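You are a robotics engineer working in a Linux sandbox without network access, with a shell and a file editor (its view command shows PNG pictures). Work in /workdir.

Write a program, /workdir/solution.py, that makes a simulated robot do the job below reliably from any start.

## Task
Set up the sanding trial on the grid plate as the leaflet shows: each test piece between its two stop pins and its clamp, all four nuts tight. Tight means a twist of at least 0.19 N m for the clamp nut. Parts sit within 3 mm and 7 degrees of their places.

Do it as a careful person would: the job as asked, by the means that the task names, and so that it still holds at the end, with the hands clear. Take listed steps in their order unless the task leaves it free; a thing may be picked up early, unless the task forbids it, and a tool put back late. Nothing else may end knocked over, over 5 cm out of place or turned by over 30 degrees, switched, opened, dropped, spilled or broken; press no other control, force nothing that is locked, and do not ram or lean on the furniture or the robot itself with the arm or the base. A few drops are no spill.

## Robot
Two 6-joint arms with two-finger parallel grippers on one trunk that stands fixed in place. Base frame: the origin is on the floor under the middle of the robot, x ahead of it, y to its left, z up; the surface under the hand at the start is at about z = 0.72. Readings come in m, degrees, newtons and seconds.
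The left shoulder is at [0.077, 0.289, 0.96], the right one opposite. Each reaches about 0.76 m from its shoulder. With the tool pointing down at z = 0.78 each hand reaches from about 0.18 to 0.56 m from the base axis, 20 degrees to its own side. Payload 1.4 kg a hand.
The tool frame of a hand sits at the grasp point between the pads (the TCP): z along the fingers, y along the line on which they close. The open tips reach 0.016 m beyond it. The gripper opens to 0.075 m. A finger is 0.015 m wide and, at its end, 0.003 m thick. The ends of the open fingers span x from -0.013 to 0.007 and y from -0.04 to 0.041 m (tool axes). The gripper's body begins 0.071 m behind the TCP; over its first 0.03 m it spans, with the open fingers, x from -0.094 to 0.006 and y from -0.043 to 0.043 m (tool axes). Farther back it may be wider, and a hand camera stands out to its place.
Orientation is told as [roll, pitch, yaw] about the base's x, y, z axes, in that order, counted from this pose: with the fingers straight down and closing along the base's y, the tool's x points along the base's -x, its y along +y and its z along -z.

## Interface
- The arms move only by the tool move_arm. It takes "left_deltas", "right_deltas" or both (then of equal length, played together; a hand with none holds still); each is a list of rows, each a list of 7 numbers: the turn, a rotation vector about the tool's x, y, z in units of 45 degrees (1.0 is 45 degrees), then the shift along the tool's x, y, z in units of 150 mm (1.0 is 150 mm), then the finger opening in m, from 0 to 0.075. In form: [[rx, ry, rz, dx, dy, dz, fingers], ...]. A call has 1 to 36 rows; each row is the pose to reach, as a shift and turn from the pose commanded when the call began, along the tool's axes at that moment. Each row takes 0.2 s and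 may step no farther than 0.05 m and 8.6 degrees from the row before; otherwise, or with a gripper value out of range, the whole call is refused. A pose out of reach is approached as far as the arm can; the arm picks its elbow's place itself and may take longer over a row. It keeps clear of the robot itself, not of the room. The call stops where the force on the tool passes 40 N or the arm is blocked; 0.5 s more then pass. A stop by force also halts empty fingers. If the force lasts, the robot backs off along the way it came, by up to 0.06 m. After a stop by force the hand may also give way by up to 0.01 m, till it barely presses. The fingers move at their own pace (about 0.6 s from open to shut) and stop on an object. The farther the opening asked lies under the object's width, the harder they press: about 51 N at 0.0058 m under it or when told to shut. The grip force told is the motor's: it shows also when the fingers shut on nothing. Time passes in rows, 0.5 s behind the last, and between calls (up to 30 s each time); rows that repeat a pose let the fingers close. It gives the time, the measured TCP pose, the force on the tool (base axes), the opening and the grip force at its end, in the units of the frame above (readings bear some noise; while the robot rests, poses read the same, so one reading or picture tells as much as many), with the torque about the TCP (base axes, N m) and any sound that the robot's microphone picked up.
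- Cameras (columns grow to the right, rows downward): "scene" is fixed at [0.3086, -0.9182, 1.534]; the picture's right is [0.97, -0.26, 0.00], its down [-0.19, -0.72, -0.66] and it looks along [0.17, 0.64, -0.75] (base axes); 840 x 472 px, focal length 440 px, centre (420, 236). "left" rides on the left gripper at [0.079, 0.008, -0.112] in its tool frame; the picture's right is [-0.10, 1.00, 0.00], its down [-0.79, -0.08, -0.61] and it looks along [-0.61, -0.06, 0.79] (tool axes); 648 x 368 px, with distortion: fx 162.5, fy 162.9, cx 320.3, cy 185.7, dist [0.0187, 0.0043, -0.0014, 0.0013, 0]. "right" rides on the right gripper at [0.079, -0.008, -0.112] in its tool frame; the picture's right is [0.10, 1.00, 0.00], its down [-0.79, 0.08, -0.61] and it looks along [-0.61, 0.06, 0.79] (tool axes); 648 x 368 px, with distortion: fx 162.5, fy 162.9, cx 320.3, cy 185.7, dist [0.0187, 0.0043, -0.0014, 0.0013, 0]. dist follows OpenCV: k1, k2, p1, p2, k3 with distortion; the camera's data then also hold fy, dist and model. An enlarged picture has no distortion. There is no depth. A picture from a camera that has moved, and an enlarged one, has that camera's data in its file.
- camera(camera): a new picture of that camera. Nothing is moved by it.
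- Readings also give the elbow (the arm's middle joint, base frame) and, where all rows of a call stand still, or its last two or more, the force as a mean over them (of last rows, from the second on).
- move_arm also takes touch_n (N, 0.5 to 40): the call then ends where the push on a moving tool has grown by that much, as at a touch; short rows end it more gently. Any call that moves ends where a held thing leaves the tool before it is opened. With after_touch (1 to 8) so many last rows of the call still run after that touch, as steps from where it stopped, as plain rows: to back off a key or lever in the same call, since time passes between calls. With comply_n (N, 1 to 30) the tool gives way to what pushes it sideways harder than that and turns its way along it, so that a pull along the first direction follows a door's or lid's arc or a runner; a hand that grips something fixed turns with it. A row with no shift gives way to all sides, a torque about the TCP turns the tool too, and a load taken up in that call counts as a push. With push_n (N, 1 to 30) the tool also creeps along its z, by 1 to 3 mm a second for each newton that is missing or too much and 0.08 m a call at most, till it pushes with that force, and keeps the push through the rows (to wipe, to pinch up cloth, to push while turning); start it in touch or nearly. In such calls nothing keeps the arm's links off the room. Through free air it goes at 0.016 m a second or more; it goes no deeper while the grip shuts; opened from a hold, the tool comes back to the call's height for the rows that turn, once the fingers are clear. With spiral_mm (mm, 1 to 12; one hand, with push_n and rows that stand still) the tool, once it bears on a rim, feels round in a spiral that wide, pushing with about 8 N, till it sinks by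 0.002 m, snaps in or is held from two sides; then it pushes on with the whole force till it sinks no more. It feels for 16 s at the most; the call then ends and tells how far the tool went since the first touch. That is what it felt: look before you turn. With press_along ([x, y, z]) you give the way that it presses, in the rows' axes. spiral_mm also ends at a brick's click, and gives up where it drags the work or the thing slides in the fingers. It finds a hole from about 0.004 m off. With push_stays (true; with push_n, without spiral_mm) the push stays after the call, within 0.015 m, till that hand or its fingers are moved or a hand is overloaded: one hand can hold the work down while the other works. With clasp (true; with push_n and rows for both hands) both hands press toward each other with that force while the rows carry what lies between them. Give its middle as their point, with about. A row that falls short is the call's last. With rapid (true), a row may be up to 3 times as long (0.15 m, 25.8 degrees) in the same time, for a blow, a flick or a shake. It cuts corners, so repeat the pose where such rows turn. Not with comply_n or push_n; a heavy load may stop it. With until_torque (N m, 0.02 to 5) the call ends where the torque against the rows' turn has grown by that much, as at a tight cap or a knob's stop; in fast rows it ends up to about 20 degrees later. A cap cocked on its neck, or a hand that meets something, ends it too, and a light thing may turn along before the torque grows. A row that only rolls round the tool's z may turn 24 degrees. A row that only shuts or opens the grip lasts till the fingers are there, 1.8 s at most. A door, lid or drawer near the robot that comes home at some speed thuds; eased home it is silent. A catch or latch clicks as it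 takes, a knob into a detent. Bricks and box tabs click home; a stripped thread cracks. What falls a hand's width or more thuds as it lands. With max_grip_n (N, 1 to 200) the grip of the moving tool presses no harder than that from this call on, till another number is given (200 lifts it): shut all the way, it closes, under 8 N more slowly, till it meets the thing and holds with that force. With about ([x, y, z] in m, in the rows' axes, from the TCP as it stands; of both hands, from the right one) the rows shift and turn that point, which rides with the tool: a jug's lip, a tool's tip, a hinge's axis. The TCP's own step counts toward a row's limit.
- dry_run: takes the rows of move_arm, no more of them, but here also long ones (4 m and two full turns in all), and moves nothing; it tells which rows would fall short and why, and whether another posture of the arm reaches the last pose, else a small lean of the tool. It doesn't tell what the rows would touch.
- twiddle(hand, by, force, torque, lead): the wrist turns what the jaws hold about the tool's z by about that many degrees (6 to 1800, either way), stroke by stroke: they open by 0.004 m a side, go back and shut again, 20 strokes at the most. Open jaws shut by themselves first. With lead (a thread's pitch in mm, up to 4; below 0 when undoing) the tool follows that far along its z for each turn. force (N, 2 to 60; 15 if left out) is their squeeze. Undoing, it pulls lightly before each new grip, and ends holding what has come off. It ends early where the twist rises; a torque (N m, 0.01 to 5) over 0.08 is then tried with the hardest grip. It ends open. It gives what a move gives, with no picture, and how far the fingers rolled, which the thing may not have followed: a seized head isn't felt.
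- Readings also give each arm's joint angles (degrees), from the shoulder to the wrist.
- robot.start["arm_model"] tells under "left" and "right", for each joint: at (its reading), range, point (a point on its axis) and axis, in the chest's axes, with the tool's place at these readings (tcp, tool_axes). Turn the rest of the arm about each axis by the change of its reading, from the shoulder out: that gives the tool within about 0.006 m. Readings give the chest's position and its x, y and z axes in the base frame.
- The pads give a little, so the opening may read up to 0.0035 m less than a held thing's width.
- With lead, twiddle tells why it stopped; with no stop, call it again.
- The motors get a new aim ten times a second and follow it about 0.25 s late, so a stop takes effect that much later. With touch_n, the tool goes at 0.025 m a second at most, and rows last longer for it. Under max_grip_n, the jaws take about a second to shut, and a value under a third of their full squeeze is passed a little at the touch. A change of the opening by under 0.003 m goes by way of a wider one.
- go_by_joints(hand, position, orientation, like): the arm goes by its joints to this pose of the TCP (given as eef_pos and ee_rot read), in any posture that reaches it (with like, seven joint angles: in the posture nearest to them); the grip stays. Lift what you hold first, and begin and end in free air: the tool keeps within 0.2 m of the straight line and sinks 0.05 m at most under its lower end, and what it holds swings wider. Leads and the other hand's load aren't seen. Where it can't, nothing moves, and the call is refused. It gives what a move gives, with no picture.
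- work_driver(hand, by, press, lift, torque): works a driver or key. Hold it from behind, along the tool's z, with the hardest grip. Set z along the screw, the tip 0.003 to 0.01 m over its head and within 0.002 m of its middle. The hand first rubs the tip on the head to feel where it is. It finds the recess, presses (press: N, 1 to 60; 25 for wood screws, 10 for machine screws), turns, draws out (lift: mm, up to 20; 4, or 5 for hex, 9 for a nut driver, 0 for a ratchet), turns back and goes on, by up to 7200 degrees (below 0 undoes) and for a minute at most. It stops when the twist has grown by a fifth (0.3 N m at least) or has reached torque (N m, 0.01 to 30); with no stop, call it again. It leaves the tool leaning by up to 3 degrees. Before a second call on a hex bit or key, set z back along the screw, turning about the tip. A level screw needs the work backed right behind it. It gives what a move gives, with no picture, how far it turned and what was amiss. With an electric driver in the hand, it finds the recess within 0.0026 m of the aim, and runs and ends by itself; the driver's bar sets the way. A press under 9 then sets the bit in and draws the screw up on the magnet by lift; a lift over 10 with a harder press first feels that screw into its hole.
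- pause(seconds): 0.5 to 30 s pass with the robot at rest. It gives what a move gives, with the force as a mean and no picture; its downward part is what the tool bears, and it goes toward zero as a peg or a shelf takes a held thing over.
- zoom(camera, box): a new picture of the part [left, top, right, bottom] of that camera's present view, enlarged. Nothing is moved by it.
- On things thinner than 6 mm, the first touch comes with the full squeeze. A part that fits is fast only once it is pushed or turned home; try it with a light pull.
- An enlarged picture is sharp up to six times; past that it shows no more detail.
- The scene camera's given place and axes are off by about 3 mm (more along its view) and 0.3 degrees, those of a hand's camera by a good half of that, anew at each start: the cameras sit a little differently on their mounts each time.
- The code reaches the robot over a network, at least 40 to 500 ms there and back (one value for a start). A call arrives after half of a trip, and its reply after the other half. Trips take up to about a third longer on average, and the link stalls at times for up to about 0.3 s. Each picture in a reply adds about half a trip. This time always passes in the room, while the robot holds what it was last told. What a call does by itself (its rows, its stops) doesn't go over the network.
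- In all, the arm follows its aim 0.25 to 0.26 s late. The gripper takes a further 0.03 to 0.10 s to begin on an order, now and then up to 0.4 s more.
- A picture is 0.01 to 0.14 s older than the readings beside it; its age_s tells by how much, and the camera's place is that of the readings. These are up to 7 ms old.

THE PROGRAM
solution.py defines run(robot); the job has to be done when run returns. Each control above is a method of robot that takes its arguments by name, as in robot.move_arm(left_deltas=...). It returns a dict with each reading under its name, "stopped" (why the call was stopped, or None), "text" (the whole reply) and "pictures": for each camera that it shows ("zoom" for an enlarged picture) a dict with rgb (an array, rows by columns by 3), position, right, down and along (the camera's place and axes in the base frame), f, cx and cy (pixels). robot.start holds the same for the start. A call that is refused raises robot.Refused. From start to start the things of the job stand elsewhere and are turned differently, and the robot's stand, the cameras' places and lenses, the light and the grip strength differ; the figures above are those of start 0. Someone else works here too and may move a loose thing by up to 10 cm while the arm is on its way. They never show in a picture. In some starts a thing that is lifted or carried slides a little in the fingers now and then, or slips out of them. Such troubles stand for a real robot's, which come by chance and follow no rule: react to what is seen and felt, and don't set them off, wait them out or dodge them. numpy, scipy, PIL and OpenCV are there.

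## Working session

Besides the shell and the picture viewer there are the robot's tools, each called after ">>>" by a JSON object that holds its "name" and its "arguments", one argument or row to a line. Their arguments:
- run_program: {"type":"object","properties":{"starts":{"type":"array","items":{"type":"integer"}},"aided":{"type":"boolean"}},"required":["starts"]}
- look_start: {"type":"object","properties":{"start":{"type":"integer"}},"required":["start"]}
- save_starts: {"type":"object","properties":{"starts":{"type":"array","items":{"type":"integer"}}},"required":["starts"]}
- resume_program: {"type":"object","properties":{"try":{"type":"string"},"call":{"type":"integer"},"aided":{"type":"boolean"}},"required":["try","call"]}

Start 0 reads:
time_s: 0.0
left_eef_pos: [0.3196, 0.0982, 0.9759]
left_ee_rot: [-0.5, -0.2, -0.1]
left_force: [0.0, -0.6, -0.3]
left_wrist_torque: [-0.01, 0.05, -0.02]
left_opening: 0.0749
left_grasp_force: 0.0
left_joint angles: [33.5, 20.0, 0.0, 81.9, 77.7, 89.7, 33.4]
left_elbow: [0.1519, 0.2391, 1.208]
right_eef_pos: [0.2848, -0.5717, 0.9506]
right_ee_rot: [-1.2, 0.3, -0.2]
right_force: [-0.2, 0.4, 0.2]
right_wrist_torque: [-0.03, 0.02, 0.02]
right_opening: 0.0749
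right_grasp_force: 0.1
right_joint angles: [-44.8, 24.0, 0.0, 82.1, 73.2, 91.1, -44.6]
right_elbow: [0.1499, -0.39, 1.201]
chest position: [-0.0001, -0.0, 0.96]
chest axes: [[1.0, -0.0004, 0.0], [0.0004, 1.0, 0.0], [0.0, 0.0, 1.0]]
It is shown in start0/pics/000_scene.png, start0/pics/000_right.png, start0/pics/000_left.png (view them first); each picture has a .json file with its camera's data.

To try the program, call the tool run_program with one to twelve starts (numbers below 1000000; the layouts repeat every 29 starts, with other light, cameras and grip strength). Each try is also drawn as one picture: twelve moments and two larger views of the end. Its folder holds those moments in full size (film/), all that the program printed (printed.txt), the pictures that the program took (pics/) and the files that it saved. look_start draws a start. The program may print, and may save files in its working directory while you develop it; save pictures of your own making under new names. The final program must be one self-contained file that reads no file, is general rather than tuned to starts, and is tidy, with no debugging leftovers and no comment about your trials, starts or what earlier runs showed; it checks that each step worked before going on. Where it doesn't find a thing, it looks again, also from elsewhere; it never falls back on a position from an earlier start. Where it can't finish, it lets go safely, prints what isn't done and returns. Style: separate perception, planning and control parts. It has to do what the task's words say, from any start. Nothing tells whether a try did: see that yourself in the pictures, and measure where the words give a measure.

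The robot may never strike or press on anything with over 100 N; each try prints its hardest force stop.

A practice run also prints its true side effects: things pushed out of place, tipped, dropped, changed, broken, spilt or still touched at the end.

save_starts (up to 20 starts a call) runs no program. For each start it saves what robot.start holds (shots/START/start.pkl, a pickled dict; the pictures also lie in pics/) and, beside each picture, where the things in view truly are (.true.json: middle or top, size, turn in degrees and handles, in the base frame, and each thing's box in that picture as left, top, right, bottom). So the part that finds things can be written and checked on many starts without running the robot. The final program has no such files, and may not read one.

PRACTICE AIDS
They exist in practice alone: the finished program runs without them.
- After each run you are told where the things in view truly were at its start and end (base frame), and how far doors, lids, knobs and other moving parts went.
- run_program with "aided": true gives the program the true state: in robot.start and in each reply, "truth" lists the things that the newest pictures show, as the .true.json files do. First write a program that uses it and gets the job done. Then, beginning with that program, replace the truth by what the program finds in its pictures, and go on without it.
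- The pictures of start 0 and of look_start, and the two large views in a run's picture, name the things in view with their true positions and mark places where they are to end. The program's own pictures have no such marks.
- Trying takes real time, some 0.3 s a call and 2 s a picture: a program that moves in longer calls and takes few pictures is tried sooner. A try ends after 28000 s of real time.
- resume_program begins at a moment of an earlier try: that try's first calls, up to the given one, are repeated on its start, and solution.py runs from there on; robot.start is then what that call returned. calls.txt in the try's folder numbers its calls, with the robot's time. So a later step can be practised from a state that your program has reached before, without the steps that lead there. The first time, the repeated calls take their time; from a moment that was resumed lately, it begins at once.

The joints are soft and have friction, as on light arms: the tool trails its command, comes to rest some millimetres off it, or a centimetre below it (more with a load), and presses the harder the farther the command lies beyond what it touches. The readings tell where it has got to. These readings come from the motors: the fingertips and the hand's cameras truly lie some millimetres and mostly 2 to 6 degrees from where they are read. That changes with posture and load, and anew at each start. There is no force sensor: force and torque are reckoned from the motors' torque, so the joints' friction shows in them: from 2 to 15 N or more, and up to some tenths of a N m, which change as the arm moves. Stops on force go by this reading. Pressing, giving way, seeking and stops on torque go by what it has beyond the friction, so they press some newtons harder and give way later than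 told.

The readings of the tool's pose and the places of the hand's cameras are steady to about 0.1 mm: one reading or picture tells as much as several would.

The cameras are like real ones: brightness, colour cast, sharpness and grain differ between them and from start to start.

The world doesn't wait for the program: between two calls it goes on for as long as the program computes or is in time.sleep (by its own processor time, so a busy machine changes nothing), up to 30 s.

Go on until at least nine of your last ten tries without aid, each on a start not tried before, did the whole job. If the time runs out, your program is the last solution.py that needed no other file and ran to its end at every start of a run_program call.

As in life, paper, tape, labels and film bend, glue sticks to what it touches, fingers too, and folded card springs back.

```bash
cd /workdir; ls -laR . | head -50; cat start0/pics/*.json; nproc; free -g; python3 -c "import cv2, scipy, numpy; print(cv2.__version__, scipy.__version__, numpy.__version__)"
```

```text
.:
total 16
drwxr-xr-x  4 agent agent 4096 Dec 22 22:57 .
drwxr-xr-x 22 root  root  4096 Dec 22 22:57 ..
drwxr-xr-x  2 agent agent 4096 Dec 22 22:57 pics
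drwxr-xr-x  3 agent agent 4096 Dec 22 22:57 start0

./pics:
total 8
drwxr-xr-x 2 agent agent 4096 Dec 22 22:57 .
drwxr-xr-x 4 agent agent 4096 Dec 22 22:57 ..

./start0:
total 12
drwxr-xr-x 3 agent agent 4096 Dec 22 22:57 .
drwxr-xr-x 4 agent agent 4096 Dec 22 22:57 ..
drwxr-xr-x 2 agent agent 4096 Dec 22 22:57 pics

./start0/pics:
total 1284
drwxr-xr-x 2 agent agent   4096 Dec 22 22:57 .
drwxr-xr-x 3 agent agent   4096 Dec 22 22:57 ..
-rw-r--r-- 1 agent agent    274 Jan  1  1970 000_left.json
-rw-r--r-- 1 agent agent 308575 Jan  1  1970 000_left.png
-rw-r--r-- 1 agent agent    276 Jan  1  1970 000_right.json
-rw-r--r-- 1 agent agent 366605 Jan  1  1970 000_right.png
-rw-r--r-- 1 agent agent    194 Jan  1  1970 000_scene.json
-rw-r--r-- 1 agent agent 614236 Jan  1  1970 000_scene.png
{"position": [0.2405, 0.1076, 1.088], "right": [0.099, 0.9951, -0.009], "down": [0.7847, -0.0725, 0.6156], "along": [0.6119, -0.0681, -0.788], "f": 162.5, "cx": 320.3, "cy": 185.7, "fy": 162.9, "dist": [0.0187, 0.0043, -0.0014, 0.0013, 0], "model": "radial", "age_s": 0.029}{"position": [0.207, -0.5753, 1.0642], "right": [-0.0942, 0.9953, -0.0224], "down": [0.7899, 0.0884, 0.6068], "along": [0.606, 0.0394, -0.7945], "f": 162.5, "cx": 320.3, "cy": 185.7, "fy": 162.9, "dist": [0.0187, 0.0043, -0.0014, 0.0013, 0], "model": "radial", "age_s": 0.046}{"position": [0.3086, -0.9182, 1.534], "right": [0.9664, -0.2569, 0.0], "down": [-0.1927, -0.7248, -0.6615], "along": [0.17, 0.6393, -0.75], "f": 440.4, "cx": 420.0, "cy": 236.0, "age_s": 0.036}2
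               total        used        free      shared  buff/cache   available
Mem:               3           0           3           0           0           3
Swap:              0           0           0
4.12.0 1.16.1 2.3.5
```

View /workdir/start0/pics/000_scene.png

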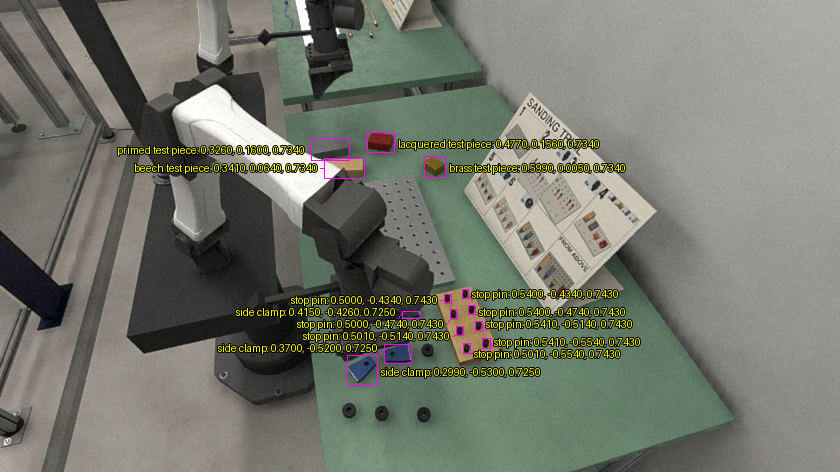

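View /workdir/start0/pics/000_right.png

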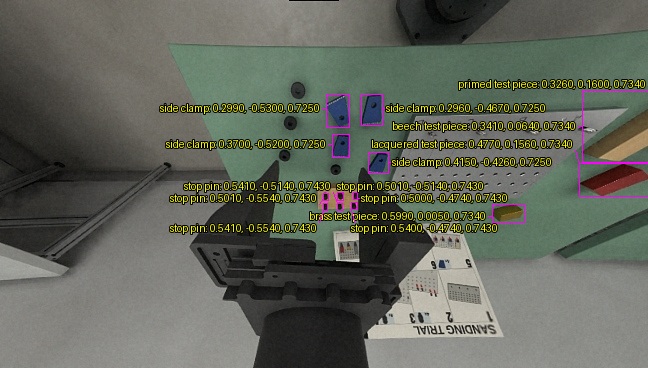

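View /workdir/start0/pics/000_left.png

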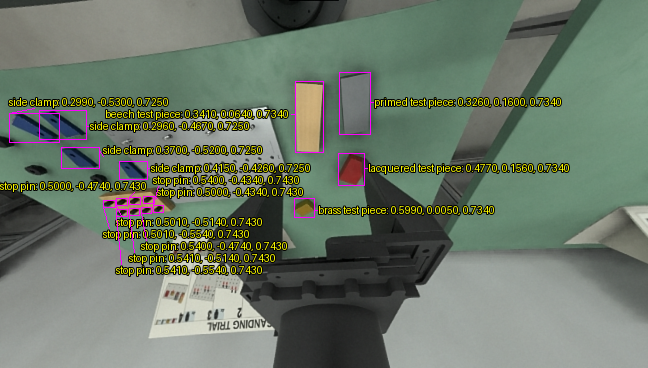

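```bash
cd /workdir; cat > solution.py <<'EOF'
import numpy as np, cv2, pickle
def save(name, r, cam):
    p = r["pictures"][cam]
    cv2.imwrite(name+".png", p["rgb"][:, :, ::-1])
def run(robot):
    s = robot.start
    print({k: v for k, v in s.items() if k not in ("pictures",)})
    print([a for a in dir(robot)])
    r = robot.zoom(camera="scene", box=[450, 80, 680, 330]); print(r["text"]); print({k:v for k,v in r["pictures"]["zoom"].items() if k!="rgb"}, r["pictures"]["zoom"]["rgb"].shape)
    for box in ([480, 90, 620, 170], [460,140,600,220], [540,160,680,240], [470,200,610,280], [500,240,640,320], [320,170,460,290], [400,280,540,370], [320,330,460,430]):
        r = robot.zoom(camera="scene", box=box)
        print(r["pictures"]["zoom"]["rgb"].shape, r.get("time_s"))
EOF
```

```text
(no output)
```

>>> {"name": "run_program", "arguments": {
  "starts": [0],
  "aided": true
}}

```text
start 0: the program ran to its end; ended at 2 s after 9 calls; force stops 0; side effects: none; picture: runs/001_start0/film.png
truly, at the start (base frame, m): beech test piece middle [0.341, 0.064, 0.734], turned -101.0 degrees; stop pin middle [0.5, -0.434, 0.743], turned -89.0 degrees; stop pin middle [0.5, -0.474, 0.743], turned -89.0 degrees; side clamp middle [0.296, -0.467, 0.725], turned -85.0 degrees; primed test piece middle [0.326, 0.16, 0.734], turned -88.0 degrees; stop pin middle [0.501, -0.514, 0.743], turned -89.0 degrees; stop pin middle [0.501, -0.554, 0.743], turned -89.0 degrees; side clamp middle [0.299, -0.53, 0.725], turned 115.0 degrees; brass test piece middle [0.599, 0.005, 0.734], turned 118.0 degrees; stop pin middle [0.54, -0.434, 0.743], turned -89.0 degrees; stop pin middle [0.54, -0.474, 0.743], turned -89.0 degrees; side clamp middle [0.415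, -0.426, 0.725], turned -99.0 degrees; lacquered test piece middle [0.477, 0.156, 0.734], turned -118.0 degrees; stop pin middle [0.541, -0.514, 0.743], turned -89.0 degrees; stop pin middle [0.541, -0.554, 0.743], turned -89.0 degrees; side clamp middle [0.37, -0.52, 0.725], turned -94.0 degrees
truly, at the end (base frame, m): beech test piece middle [0.341, 0.064, 0.734], turned -101.0 degrees; stop pin middle [0.5, -0.434, 0.743], turned -89.0 degrees; stop pin middle [0.5, -0.474, 0.743], turned -89.0 degrees; side clamp middle [0.296, -0.467, 0.725], turned -85.0 degrees; primed test piece middle [0.326, 0.16, 0.734], turned -88.0 degrees; stop pin middle [0.501, -0.514, 0.743], turned -89.0 degrees; stop pin middle [0.501, -0.554, 0.743], turned -89.0 degrees; side clamp middle [0.299, -0.53, 0.725], turned 115.0 degrees; brass test piece middle [0.599, 0.005, 0.734], turned 118.0 degrees; stop pin middle [0.54, -0.434, 0.743], turned -89.0 degrees; stop pin middle [0.54, -0.474, 0.743], turned -89.0 degrees; side clamp middle [0.415, -0.426, 0.725], turned -99.0 degrees; lacquered test piece middle [0.477, 0.156, 0.734], turned -118.0 degrees; stop pin middle [0.541, -0.514, 0.743], turned -89.0 degrees; stop pin middle [0.541, -0.554, 0.743], turned -89.0 degrees; side clamp middle [0.37, -0.52, 0.725], turned -94.0 degrees
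]}, {'name': 'side clamp', 'centre': [0.37, -0.52, 0.725], 'size': [0.036, 0.049, 0.01], 'yaw': -94.0, 'tilt': 0, 'foot_top_z': [0.72, 0.73]}], 'arm_model': {'left': {'at': [33.45, 20.05, 0.0, 81.87, 77.7, 89.7, 33.41], 'range': [[-148.0, 173.0], [-88.0, 118.0], [0.0, 0.0], [2.0, 175.0], [-88.0, 88.0], [2.0, 178.0], [-118.0, 118.0]], 'point': [[0.06, 0.3, -0.0409], [0.0767, 0.289, 0.0], [0.0767, 0.289, 0.0], [0.1522, 0.2391, 0.248], [0.3625, 0.1001, 0.2561], [0.3959, 0.0781, 0.1824], [0.3631, 0.0996, 0.1468]], 'axis': [[0.0, 0.0, -1.0], [0.5512, 0.8343, 0.0], [0.0, 0.0, 0.0], [0.5512, 0.8343, 0.0], [0.5512, 0.8343, 0.0], [0.8343, -0.5512, 0.0066], [-0.0027, 0.008, 1.0]], 'slides': [False, False, False, False, False, False, False], 'tcp': [0.3194, 0.0985, 0.0157], 'tool_axes': [[-1.0, 0.0007, -0.0027], [0.0008, 1.0, -0.008], [0.0027, -0.008, -1.0]]}, 'right': {'at': [-44.78, 24.04, 0.0, 82.1, 73.21, 91.1, -44.64], 'range': [[-148.0, 173.0], [-88.0, 118.0], [0.0, 0.0], [2.0, 175.0], [-88.0, 88.0], [2.0, 178.0], [-118.0, 118.0]], 'point': [[0.06, -0.3, -0.0409], [0.0742, -0.3141, 0.0], [0.0742, -0.3141, 0.0], [0.1505, -0.3898, 0.2411], [0.3294, -0.5674, 0.2306], [0.358, -0.5958, 0.1571], [0.3298, -0.5687, 0.1213]], 'axis': [[0.0, 0.0, 1.0], [0.7044, 0.7098, 0.0], [0.0, 0.0, 0.0], [0.7044, 0.7098, 0.0], [0.7044, 0.7098, 0.0], [-0.7097, 0.7044, -0.0113], [-0.0055, -0.0216, -0.9998]], 'slides': [False, False, False, False, False, False, False], 'tcp': [0.2851, -0.5715, -0.0094], 'tool_axes': [[-1.0, 0.0026, 0.0054], [0.0025, 0.9998, -0.0216], [-0.0055, -0.0216, -0.9998]]}}}
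['Refused', '__class__', '__delattr__', '__dict__', '__dir__', '__doc__', '__eq__', '__firstlineno__', '__format__', '__ge__', '__getattr__', '__getattribute__', '__getstate__', '__gt__', '__hash__', '__init__', '__init_subclass__', '__le__', '__lt__', '__module__', '__ne__', '__new__', '__reduce__', '__reduce_ex__', '__repr__', '__setattr__', '__sizeof__', '__static_attributes__', '__str__', '__subclasshook__', '__weakref__', '_answer', '_n', 'start']
1.89 times; it has an f, cx and cy of its own
{'position': array([ 0.3086, -0.9182,  1.534 ]), 'right': array([ 0.9664, -0.2569,  0.    ]), 'down': array([-0.1927, -0.7248, -0.6615]), 'along': array([ 0.17  ,  0.6393, -0.75  ]), 'f': 831.4, 'cx': 146.2, 'cy': 294.5, 'age_s': 0.04} (472, 840, 3)
(472, 840, 3) None
(472, 840, 3) None
(472, 840, 3) None
(472, 840, 3) None
(472, 840, 3) None
(472, 840, 3) None
(472, 840, 3) None
(472, 840, 3) None
```

>>> {"name": "save_starts", "arguments": {
  "starts": [0,1,2,3,4,5,6,7,8,9,10,11,12,13,14]
}}

```text
shots/0: start.pkl, pics/000_scene.true.json, pics/000_right.true.json, pics/000_left.true.json
shots/1: start.pkl, pics/000_scene.true.json, pics/000_right.true.json, pics/000_left.true.json
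shots/2: start.pkl, pics/000_scene.true.json, pics/000_right.true.json, pics/000_left.true.json
shots/3: start.pkl, pics/000_scene.true.json, pics/000_right.true.json, pics/000_left.true.json
shots/4: start.pkl, pics/000_scene.true.json, pics/000_right.true.json, pics/000_left.true.json
shots/5: start.pkl, pics/000_scene.true.json, pics/000_right.true.json, pics/000_left.true.json
shots/6: start.pkl, pics/000_scene.true.json, pics/000_right.true.json, pics/000_left.true.json
shots/7: start.pkl, pics/000_scene.true.json, pics/000_right.true.json, pics/000_left.true.json
shots/8: start.pkl, pics/000_scene.true.json, pics/000_right.true.json, pics/000_left.true.json
shots/9: start.pkl, pics/000_scene.true.json, pics/000_right.true.json, pics/000_left.true.json
shots/10: start.pkl, pics/000_scene.true.json, pics/000_right.true.json, pics/000_left.true.json
shots/11: start.pkl, pics/000_scene.true.json, pics/000_right.true.json, pics/000_left.true.json
shots/12: start.pkl, pics/000_scene.true.json, pics/000_right.true.json, pics/000_left.true.json
shots/13: start.pkl, pics/000_scene.true.json, pics/000_right.true.json, pics/000_left.true.json
shots/14: start.pkl, pics/000_scene.true.json, pics/000_right.true.json, pics/000_left.true.json
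```

```bash
cd /workdir; ls -R runs/001_start0; cat runs/001_start0/printed.txt | head -c 7000; cat runs/001_start0/calls.txt; cat shots/0/pics/000_scene.true.json | head -c 3000
```

```text
runs/001_start0:
calls.txt
film
film.png
pics
printed.txt
solution.py

runs/001_start0/film:
00_0s.png
01_0s.png
02_0s.png
03_0s.png
04_0s.png
05_0s.png
06_2s.png
07_2s.png
08_2s.png
09_2s.png
10_2s.png
11_2s.png

runs/001_start0/pics:
000_left.json
000_left.png
000_right.json
000_right.png
000_scene.json
000_scene.png
001_zoom.json
001_zoom.png
002_zoom.json
002_zoom.png
003_zoom.json
003_zoom.png
004_zoom.json
004_zoom.png
005_zoom.json
005_zoom.png
006_zoom.json
006_zoom.png
007_zoom.json
007_zoom.png
008_zoom.json
008_zoom.png
009_zoom.json
009_zoom.png
{'stopped': None, 'text': 'time_s: 0.0\nleft_eef_pos: [0.3196, 0.0982, 0.9759]\nleft_ee_rot: [-0.5, -0.2, -0.1]\nleft_force: [0.0, -0.6, -0.3]\nleft_wrist_torque: [-0.01, 0.05, -0.02]\nleft_opening: 0.0749\nleft_grasp_force: 0.0\nleft_joint angles: [33.5, 20.0, 0.0, 81.9, 77.7, 89.7, 33.4]\nleft_elbow: [0.1519, 0.2391, 1.208]\nright_eef_pos: [0.2848, -0.5717, 0.9506]\nright_ee_rot: [-1.2, 0.3, -0.2]\nright_force: [-0.2, 0.4, 0.2]\nright_wrist_torque: [-0.03, 0.02, 0.02]\nright_opening: 0.0749\nright_grasp_force: 0.1\nright_joint angles: [-44.8, 24.0, 0.0, 82.1, 73.2, 91.1, -44.6]\nright_elbow: [0.1499, -0.39, 1.201]\nchest position: [-0.0001, -0.0, 0.96]\nchest axes: [[1.0, -0.0004, 0.0], [0.0004, 1.0, 0.0], [0.0, 0.0, 1.0]]', 'time_s': 0.0, 'left_eef_pos': [0.3196, 0.0982, 0.9759], 'left_ee_rot': [-0.5, -0.2, -0.1], 'left_force': [0.0, -0.6, -0.3], 'left_wrist_torque': [-0.01, 0.05, -0.02], 'left_opening': 0.0749, 'left_grasp_force': 0.0, 'left_joint angles': [33.5, 20.0, 0.0, 81.9, 77.7, 89.7, 33.4], 'left_elbow': [0.1519, 0.2391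, 1.208], 'right_eef_pos': [0.2848, -0.5717, 0.9506], 'right_ee_rot': [-1.2, 0.3, -0.2], 'right_force': [-0.2, 0.4, 0.2], 'right_wrist_torque': [-0.03, 0.02, 0.02], 'right_opening': 0.0749, 'right_grasp_force': 0.1, 'right_joint angles': [-44.8, 24.0, 0.0, 82.1, 73.2, 91.1, -44.6], 'right_elbow': [0.1499, -0.39, 1.201], 'chest position': [-0.0001, -0.0, 0.96], 'chest axes': [[1.0, -0.0004, 0.0], [0.0004, 1.0, 0.0], [0.0, 0.0, 1.0]], 'truth': [{'name': 'beech test piece', 'centre': [0.341, 0.064, 0.734], 'size': [0.05, 0.132, 0.028], 'yaw': -101.0, 'tilt': 0, 'foot_top_z': [0.72, 0.748]}, {'name': 'stop pin', 'centre': [0.5, -0.434, 0.743], 'size': [0.013, 0.013, 0.028], 'yaw': -89.0, 'tilt': 0, 'foot_top_z': [0.729, 0.757]}, {'name': 'stop pin', 'centre': [0.5, -0.474, 0.743], 'size': [0.013, 0.013, 0.028], 'yaw': -89.0, 'tilt': 0, 'foot_top_z': [0.729, 0.757]}, {'name': 'side clamp', 'centre': [0.296, -0.467, 0.725], 'size': [0.036, 0.049, 0.01], 'yaw': -85.0, 'tilt': 0, 'foot_top_z': [0.72, 0.73]}, {'name': 'primed test piece', 'centre': [0.326, 0.16, 0.734], 'size': [0.05, 0.1, 0.028], 'yaw': -88.0, 'tilt': 0, 'foot_top_z': [0.72, 0.748]}, {'name': 'stop pin', 'centre': [0.501, -0.514, 0.743], 'size': [0.013, 0.013, 0.028], 'yaw': -89.0, 'tilt': 0, 'foot_top_z': [0.729, 0.757]}, {'name': 'stop pin', 'centre': [0.501, -0.554, 0.743], 'size': [0.013, 0.013, 0.028], 'yaw': -89.0, 'tilt': 0, 'foot_top_z': [0.729, 0.757]}, {'name': 'side clamp', 'centre': [0.299, -0.53, 0.725], 'size': [0.036, 0.049, 0.01], 'yaw': 115.0, 'tilt': 0, 'foot_top_z': [0.72, 0.73]}, {'name': 'brass test piece', 'centre': [0.599, 0.005, 0.734], 'size': [0.05, 0.036, 0.028], 'yaw': 118.0, 'tilt': 0, 'foot_top_z': [0.72, 0.748]}, {'name': 'stop pin', 'centre': [0.54, -0.434, 0.743], 'size': [0.013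, 0.013, 0.028], 'yaw': -89.0, 'tilt': 0, 'foot_top_z': [0.729, 0.757]}, {'name': 'stop pin', 'centre': [0.54, -0.474, 0.743], 'size': [0.013, 0.013, 0.028], 'yaw': -89.0, 'tilt': 0, 'foot_top_z': [0.729, 0.757]}, {'name': 'side clamp', 'centre': [0.415, -0.426, 0.725], 'size': [0.036, 0.049, 0.01], 'yaw': -99.0, 'tilt': 0, 'foot_top_z': [0.72, 0.73]}, {'name': 'lacquered test piece', 'centre': [0.477, 0.156, 0.734], 'size': [0.05, 0.068, 0.028], 'yaw': -118.0, 'tilt': 0, 'foot_top_z': [0.72, 0.748]}, {'name': 'stop pin', 'centre': [0.541, -0.514, 0.743], 'size': [0.013, 0.013, 0.028], 'yaw': -89.0, 'tilt': 0, 'foot_top_z': [0.729, 0.757]}, {'name': 'stop pin', 'centre': [0.541, -0.554, 0.743], 'size': [0.013, 0.013, 0.028], 'yaw': -89.0, 'tilt': 0, 'foot_top_z': [0.729, 0.757]}, {'name': 'side clamp', 'centre': [0.37, -0.52, 0.725], 'size': [0.036, 0.049, 0.01], 'yaw': -94.0, 'tilt': 0, 'foot_top_z': [0.72, 0.73]}], 'arm_model': {'left': {'at': [33.45, 20.05, 0.0, 81.87, 77.7, 89.7, 33.41], 'range': [[-148.0, 173.0], [-88.0, 118.0], [0.0, 0.0], [2.0, 175.0], [-88.0, 88.0], [2.0, 178.0], [-118.0, 118.0]], 'point': [[0.06, 0.3, -0.0409], [0.0767, 0.289, 0.0], [0.0767, 0.289, 0.0], [0.1522, 0.2391, 0.248], [0.3625, 0.1001, 0.2561], [0.3959, 0.0781, 0.1824], [0.3631, 0.0996, 0.1468]], 'axis': [[0.0, 0.0, -1.0], [0.5512, 0.8343, 0.0], [0.0, 0.0, 0.0], [0.5512, 0.8343, 0.0], [0.5512, 0.8343, 0.0], [0.8343, -0.5512, 0.0066], [-0.0027, 0.008, 1.0]], 'slides': [False, False, False, False, False, False, False], 'tcp': [0.3194, 0.0985, 0.0157], 'tool_axes': [[-1.0, 0.0007, -0.0027], [0.0008, 1.0, -0.008], [0.0027, -0.008, -1.0]]}, 'right': {'at': [-44.78, 24.04, 0.0, 82.1, 73.21, 91.1, -44.64], 'range': [[-148.0, 173.0], [-88.0, 118.0], [0.0, 0.0], [2.0, 175.0], [-88.0, 88.0], [2.0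, 178.0], [-118.0, 118.0]], 'point': [[0.06, -0.3, -0.0409], [0.0742, -0.3141, 0.0], [0.0742, -0.3141, 0.0], [0.1505, -0.3898, 0.2411], [0.3294, -0.5674, 0.2306], [0.358, -0.5958, 0.1571], [0.3298, -0.5687, 0.1213]], 'axis': [[0.0, 0.0, 1.0], [0.7044, 0.7098, 0.0], [0.0, 0.0, 0.0], [0.7044, 0.7098, 0.0], [0.7044, 0.7098, 0.0], [-0.7097, 0.7044, -0.0113], [-0.0055, -0.0216, -0.9998]], 'slides': [False, False, False, False, False, False, False], 'tcp': [0.2851, -0.5715, -0.0094], 'tool_axes': [[-1.0, 0.0026, 0.0054], [0.0025, 0.9998, -0.0216], [-0.0055, -0.0216, -0.9998]]}}}
['Refused', '__class__', '__delattr__', '__dict__', '__dir__', '__doc__', '__eq__', '__firstlineno__', '__format__', '__ge__', '__getattr__', '__getattribute__', '__getstate__', '__gt__', '__hash__', '__init__', '__init_subclass__', '__le__', '__lt__', '__module__', '__ne__', '__new__', '__reduce__', '__reduce_ex__', '__repr__', '__setattr__', '__sizeof__', '__static_attributes__', '__str__', '__subclasshook__', '__weakref__', '_answer', '_n', 'start']
1.89 times; it has an f, cx and cy of its own
{'position': array([ 0.3086, -0.9182,  1.534 ]), 'right': array([ 0.9664, -0.2569,  0.    ]), 'down': array([-0.1927, -0.7248, -0.6615]), 'along': array([ 0.17  ,  0.6393, -0.75  ]), 'f': 831.4, 'cx': 146.2, 'cy': 294.5, 'age_s': 0.04} (472, 840, 3)
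(472, 840, 3) None
(472, 840, 3) None
(472, 840, 3) None
(472, 840, 3) None
(472, 840, 3) None
(472, 840, 3) None
(472, 840, 3) None
(472, 840, 3) None
1 0.1 s zoom
2 0.2 s zoom
3 0.5 s zoom
4 0.6 s zoom
5 0.8 s zoom
6 0.9 s zoom
7 1.1 s zoom
8 1.2 s zoom
9 1.4 s zoom
{"time_s": 0.0, "things": [{"name": "beech test piece", "centre": [0.341, 0.064, 0.734], "size": [0.05, 0.132, 0.028], "yaw": -101.0, "tilt": 0, "foot_top_z": [0.72, 0.748], "box": [324, 158, 364, 178]}, {"name": "stop pin", "centre": [0.5, -0.434, 0.743], "size": [0.013, 0.013, 0.028], "yaw": -89.0, "tilt": 0, "foot_top_z": [0.729, 0.757], "box": [444, 294, 451, 303]}, {"name": "stop pin", "centre": [0.5, -0.474, 0.743], "size": [0.013, 0.013, 0.028], "yaw": -89.0, "tilt": 0, "foot_top_z": [0.729, 0.757], "box": [450, 309, 457, 319]}, {"name": "side clamp", "centre": [0.296, -0.467, 0.725], "size": [0.036, 0.049, 0.01], "yaw": -85.0, "tilt": 0, "foot_top_z": [0.72, 0.73]}, {"name": "primed test piece", "centre": [0.326, 0.16, 0.734], "size": [0.05, 0.1, 0.028], "yaw": -88.0, "tilt": 0, "foot_top_z": [0.72, 0.748], "box": [311, 138, 349, 160]}, {"name": "stop pin", "centre": [0.501, -0.514, 0.743], "size": [0.013, 0.013, 0.028], "yaw": -89.0, "tilt": 0, "foot_top_z": [0.729, 0.757], "box": [456, 326, 463, 335]}, {"name": "stop pin", "centre": [0.501, -0.554, 0.743], "size": [0.013, 0.013, 0.028], "yaw": -89.0, "tilt": 0, "foot_top_z": [0.729, 0.757], "box": [463, 343, 470, 353]}, {"name": "side clamp", "centre": [0.299, -0.53, 0.725], "size": [0.036, 0.049, 0.01], "yaw": 115.0, "tilt": 0, "foot_top_z": [0.72, 0.73], "box": [347, 355, 377, 384]}, {"name": "brass test piece", "centre": [0.599, 0.005, 0.734], "size": [0.05, 0.036, 0.028], "yaw": 118.0, "tilt": 0, "foot_top_z": [0.72, 0.748], "box": [424, 156,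 445, 177]}, {"name": "stop pin", "centre": [0.54, -0.434, 0.743], "size": [0.013, 0.013, 0.028], "yaw": -89.0, "tilt": 0, "foot_top_z": [0.729, 0.757], "box": [462, 289, 468, 298]}, {"name": "stop pin", "centre": [0.54, -0.474, 0.743], "size": [0.013, 0.013, 0.028], "yaw": -89.0, "tilt": 0, "foot_top_z": [0.729, 0.757], "box": [468, 305, 475, 314]}, {"name": "side clamp", "centre": [0.415, -0.426, 0.725], "size": [0.036, 0.049, 0.01], "yaw": -99.0, "tilt": 0, "foot_top_z": [0.72, 0.73], "box": [402, 311, 420, 318]}, {"name": "lacquered test piece", "centre": [0.477, 0.156, 0.734], "size": [0.05, 0.068, 0.028], "yaw": -118.0, "tilt": 0, "foot_top_z": [0.72, 0.748], "box": [367, 132, 394, 152]}, {"name": "stop pin", "centre": [0.541, -0.514, 0.743], "size": [0.013, 0.013, 0.028], "yaw": -89.0, "tilt": 0, "foot_top_z": [0.729, 0.757], "box": [475, 321, 482, 331]}, {"name": "stop pin", "centre": [0.541, -0.554, 0.743], "size": [0.013, 0.013, 0.028], "yaw": -89.0, "tilt": 0, "foot_top_z": [0.729, 0.757], "box": [482, 338, 490, 348]}, {"name": "side clamp", "centre": [0.37, -0.52, 0.725], "size": [0.036, 0.049, 0.01], "yaw": -94.0, "tilt": 0, "foot_top_z": [0.72, 0.73], "box": [384, 344, 411, 363]}]}
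```

View /workdir/runs/001_start0/pics/001_zoom.png

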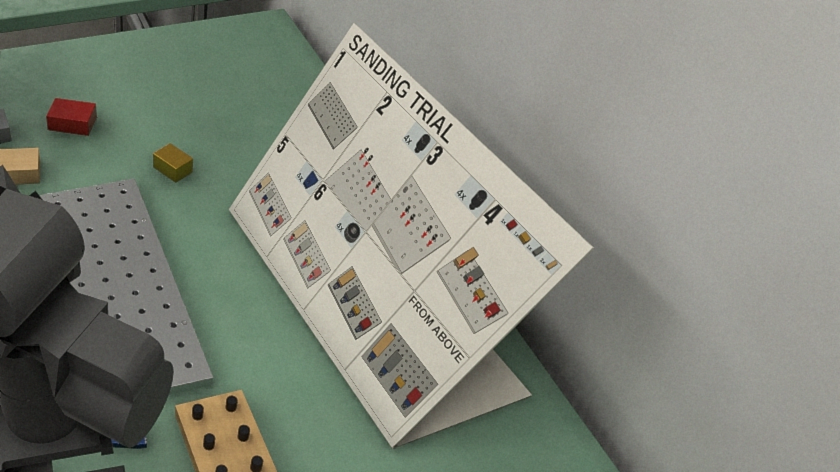

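View /workdir/runs/001_start0/pics/003_zoom.png

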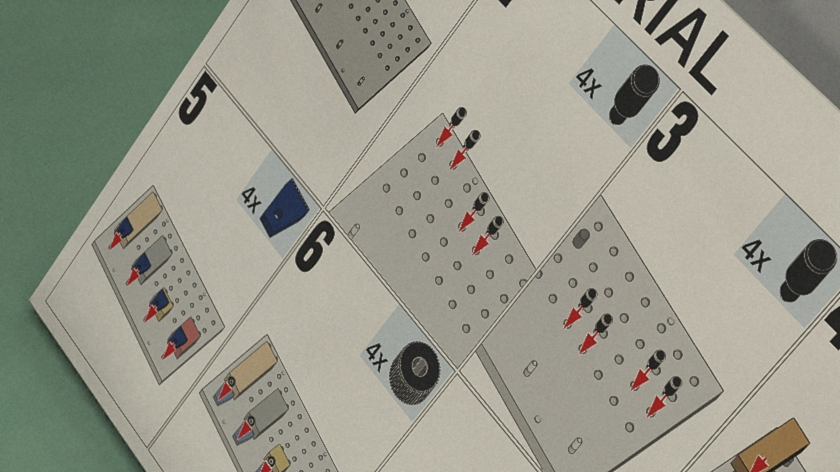

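View /workdir/runs/001_start0/pics/004_zoom.png

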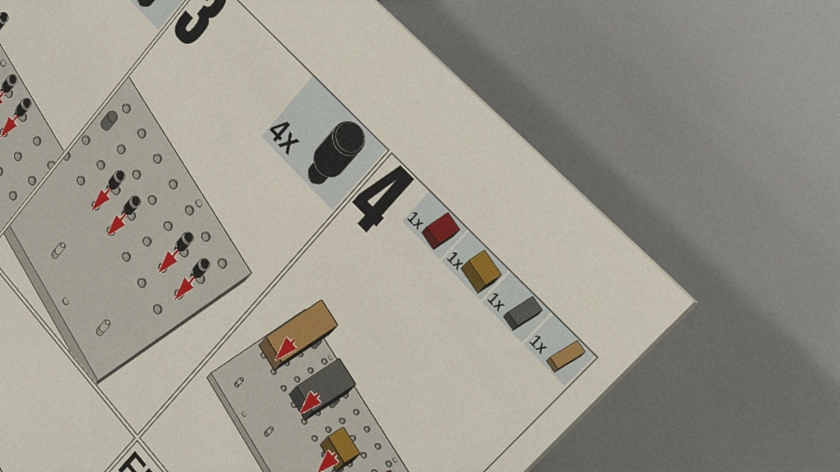

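View /workdir/runs/001_start0/pics/006_zoom.png

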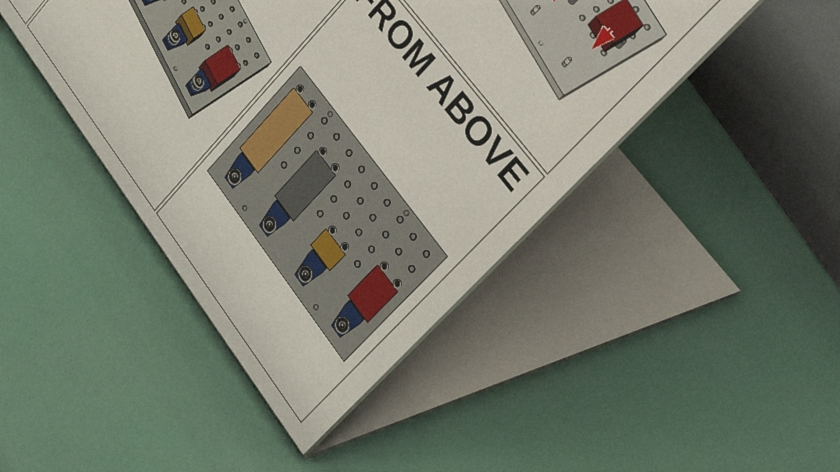

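View /workdir/runs/001_start0/pics/008_zoom.png

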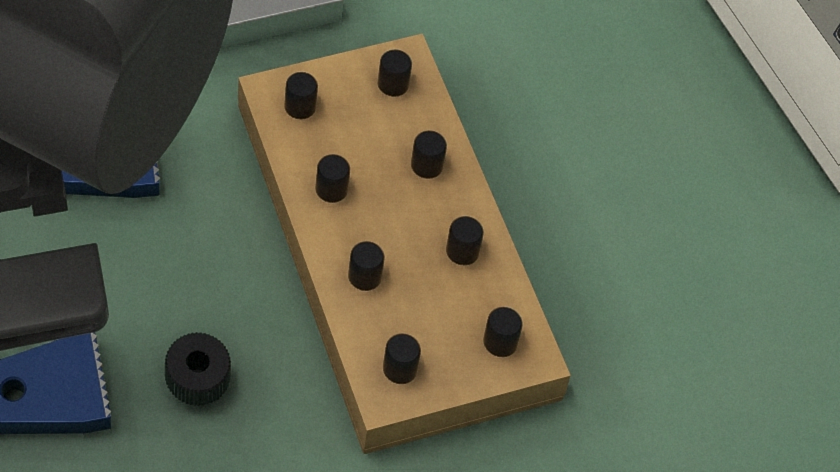

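View /workdir/runs/001_start0/pics/009_zoom.png

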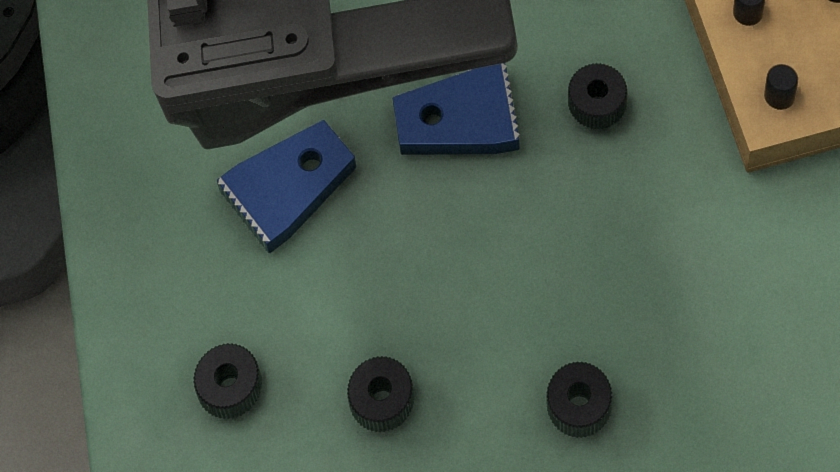

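```bash
cd /workdir; python3 -c "
import cv2, numpy as np
for k,ids in enumerate(([1,2,3,4],[5,6,7,8],[9,10,11,12])):
    ims=[cv2.imread(f'shots/{i}/pics/000_scene.png') for i in ids]
    cv2.imwrite(f'pics/m{k}.png', np.vstack([np.hstack(ims[:2]),np.hstack(ims[2:])]))
"; for i in $(seq 0 14); do cat shots/$i/pics/000_scene.json; echo; done
```

```text
{"position": [0.3086, -0.9182, 1.534], "right": [0.9664, -0.2569, 0.0], "down": [-0.1927, -0.7248, -0.6615], "along": [0.17, 0.6393, -0.75], "f": 440.4, "cx": 420.0, "cy": 236.0, "age_s": 0.036}
{"position": [-0.118, -1.1733, 1.6734], "right": [0.8837, -0.468, 0.0], "down": [-0.3095, -0.5844, -0.7502], "along": [0.3511, 0.6629, -0.6613], "f": 632.8, "cx": 420.0, "cy": 236.0, "age_s": 0.061}
{"position": [0.2513, 0.6822, 1.8429], "right": [-0.9649, -0.2626, 0.0], "down": [-0.2068, 0.7599, -0.6162], "along": [0.1618, -0.5946, -0.7876], "f": 648.4, "cx": 420.0, "cy": 236.0, "age_s": 0.079}
{"position": [0.2723, 0.4761, 1.5516], "right": [-0.9428, -0.3334, 0.0], "down": [-0.2601, 0.7355, -0.6256], "along": [0.2086, -0.5898, -0.7801], "f": 580.9, "cx": 420.0, "cy": 236.0, "age_s": 0.064}
{"position": [-0.0102, -0.4245, 2.1818], "right": [0.4865, -0.8737, 0.0], "down": [-0.8312, -0.4629, -0.3079], "along": [0.269, 0.1498, -0.9514], "f": 648.4, "cx": 420.0, "cy": 236.0, "age_s": 0.088}
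{"position": [0.3452, -0.8093, 1.5927], "right": [0.9869, -0.1614, 0.0], "down": [-0.1293, -0.7908, -0.5983], "along": [0.0965, 0.5905, -0.8013], "f": 410.5, "cx": 420.0, "cy": 236.0, "age_s": 0.044}
{"position": [-0.0191, -0.4965, 2.1385], "right": [0.6239, -0.7815, 0.0], "down": [-0.7358, -0.5874, -0.3369], "along": [0.2633, 0.2102, -0.9416], "f": 645.6, "cx": 420.0, "cy": 236.0, "age_s": 0.022}
{"position": [0.1595, 0.4527, 1.6711], "right": [-0.8866, -0.4626, 0.0], "down": [-0.3967, 0.7603, -0.5143], "along": [0.2379, -0.456, -0.8576], "f": 559.6, "cx": 420.0, "cy": 236.0, "age_s": 0.027}
{"position": [0.1687, -0.795, 1.6201], "right": [0.9732, -0.2301, 0.0], "down": [-0.1907, -0.8068, -0.5592], "along": [0.1287, 0.5442, -0.829], "f": 482.2, "cx": 420.0, "cy": 236.0, "age_s": 0.039}
{"position": [-0.0095, 0.5582, 1.8932], "right": [-0.8461, -0.5331, 0.0], "down": [-0.4335, 0.6881, -0.5819], "along": [0.3102, -0.4923, -0.8133], "f": 648.4, "cx": 420.0, "cy": 236.0, "age_s": 0.025}
{"position": [-0.1636, 0.4641, 1.9195], "right": [-0.6943, -0.7197, 0.0], "down": [-0.5853, 0.5646, -0.5819], "along": [0.4188, -0.404, -0.8133], "f": 648.4, "cx": 420.0, "cy": 236.0, "age_s": 0.03}
{"position": [0.1818, 0.3107, 1.6659], "right": [-0.9383, -0.3458, 0.0], "down": [-0.3002, 0.8147, -0.496], "along": [0.1715, -0.4654, -0.8683], "f": 532.4, "cx": 420.0, "cy": 236.0, "age_s": 0.106}
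{"position": [0.0575, -0.1132, 1.8239], "right": [0.0674, -0.9977, 0.0], "down": [-0.9569, -0.0647, -0.2832], "along": [0.2825, 0.0191, -0.9591], "f": 568.0, "cx": 420.0, "cy": 236.0, "age_s": 0.059}
{"position": [-0.3322, -1.0868, 1.5945], "right": [0.8303, -0.5573, 0.0], "down": [-0.3296, -0.4911, -0.8063], "along": [0.4494, 0.6695, -0.5915], "f": 648.4, "cx": 420.0, "cy": 236.0, "age_s": 0.024}
{"position": [-0.0544, -1.1104, 1.8342], "right": [0.9087, -0.4175, 0.0], "down": [-0.3205, -0.6976, -0.6408], "along": [0.2676, 0.5823, -0.7677], "f": 629.5, "cx": 420.0, "cy": 236.0, "age_s": 0.047}
```

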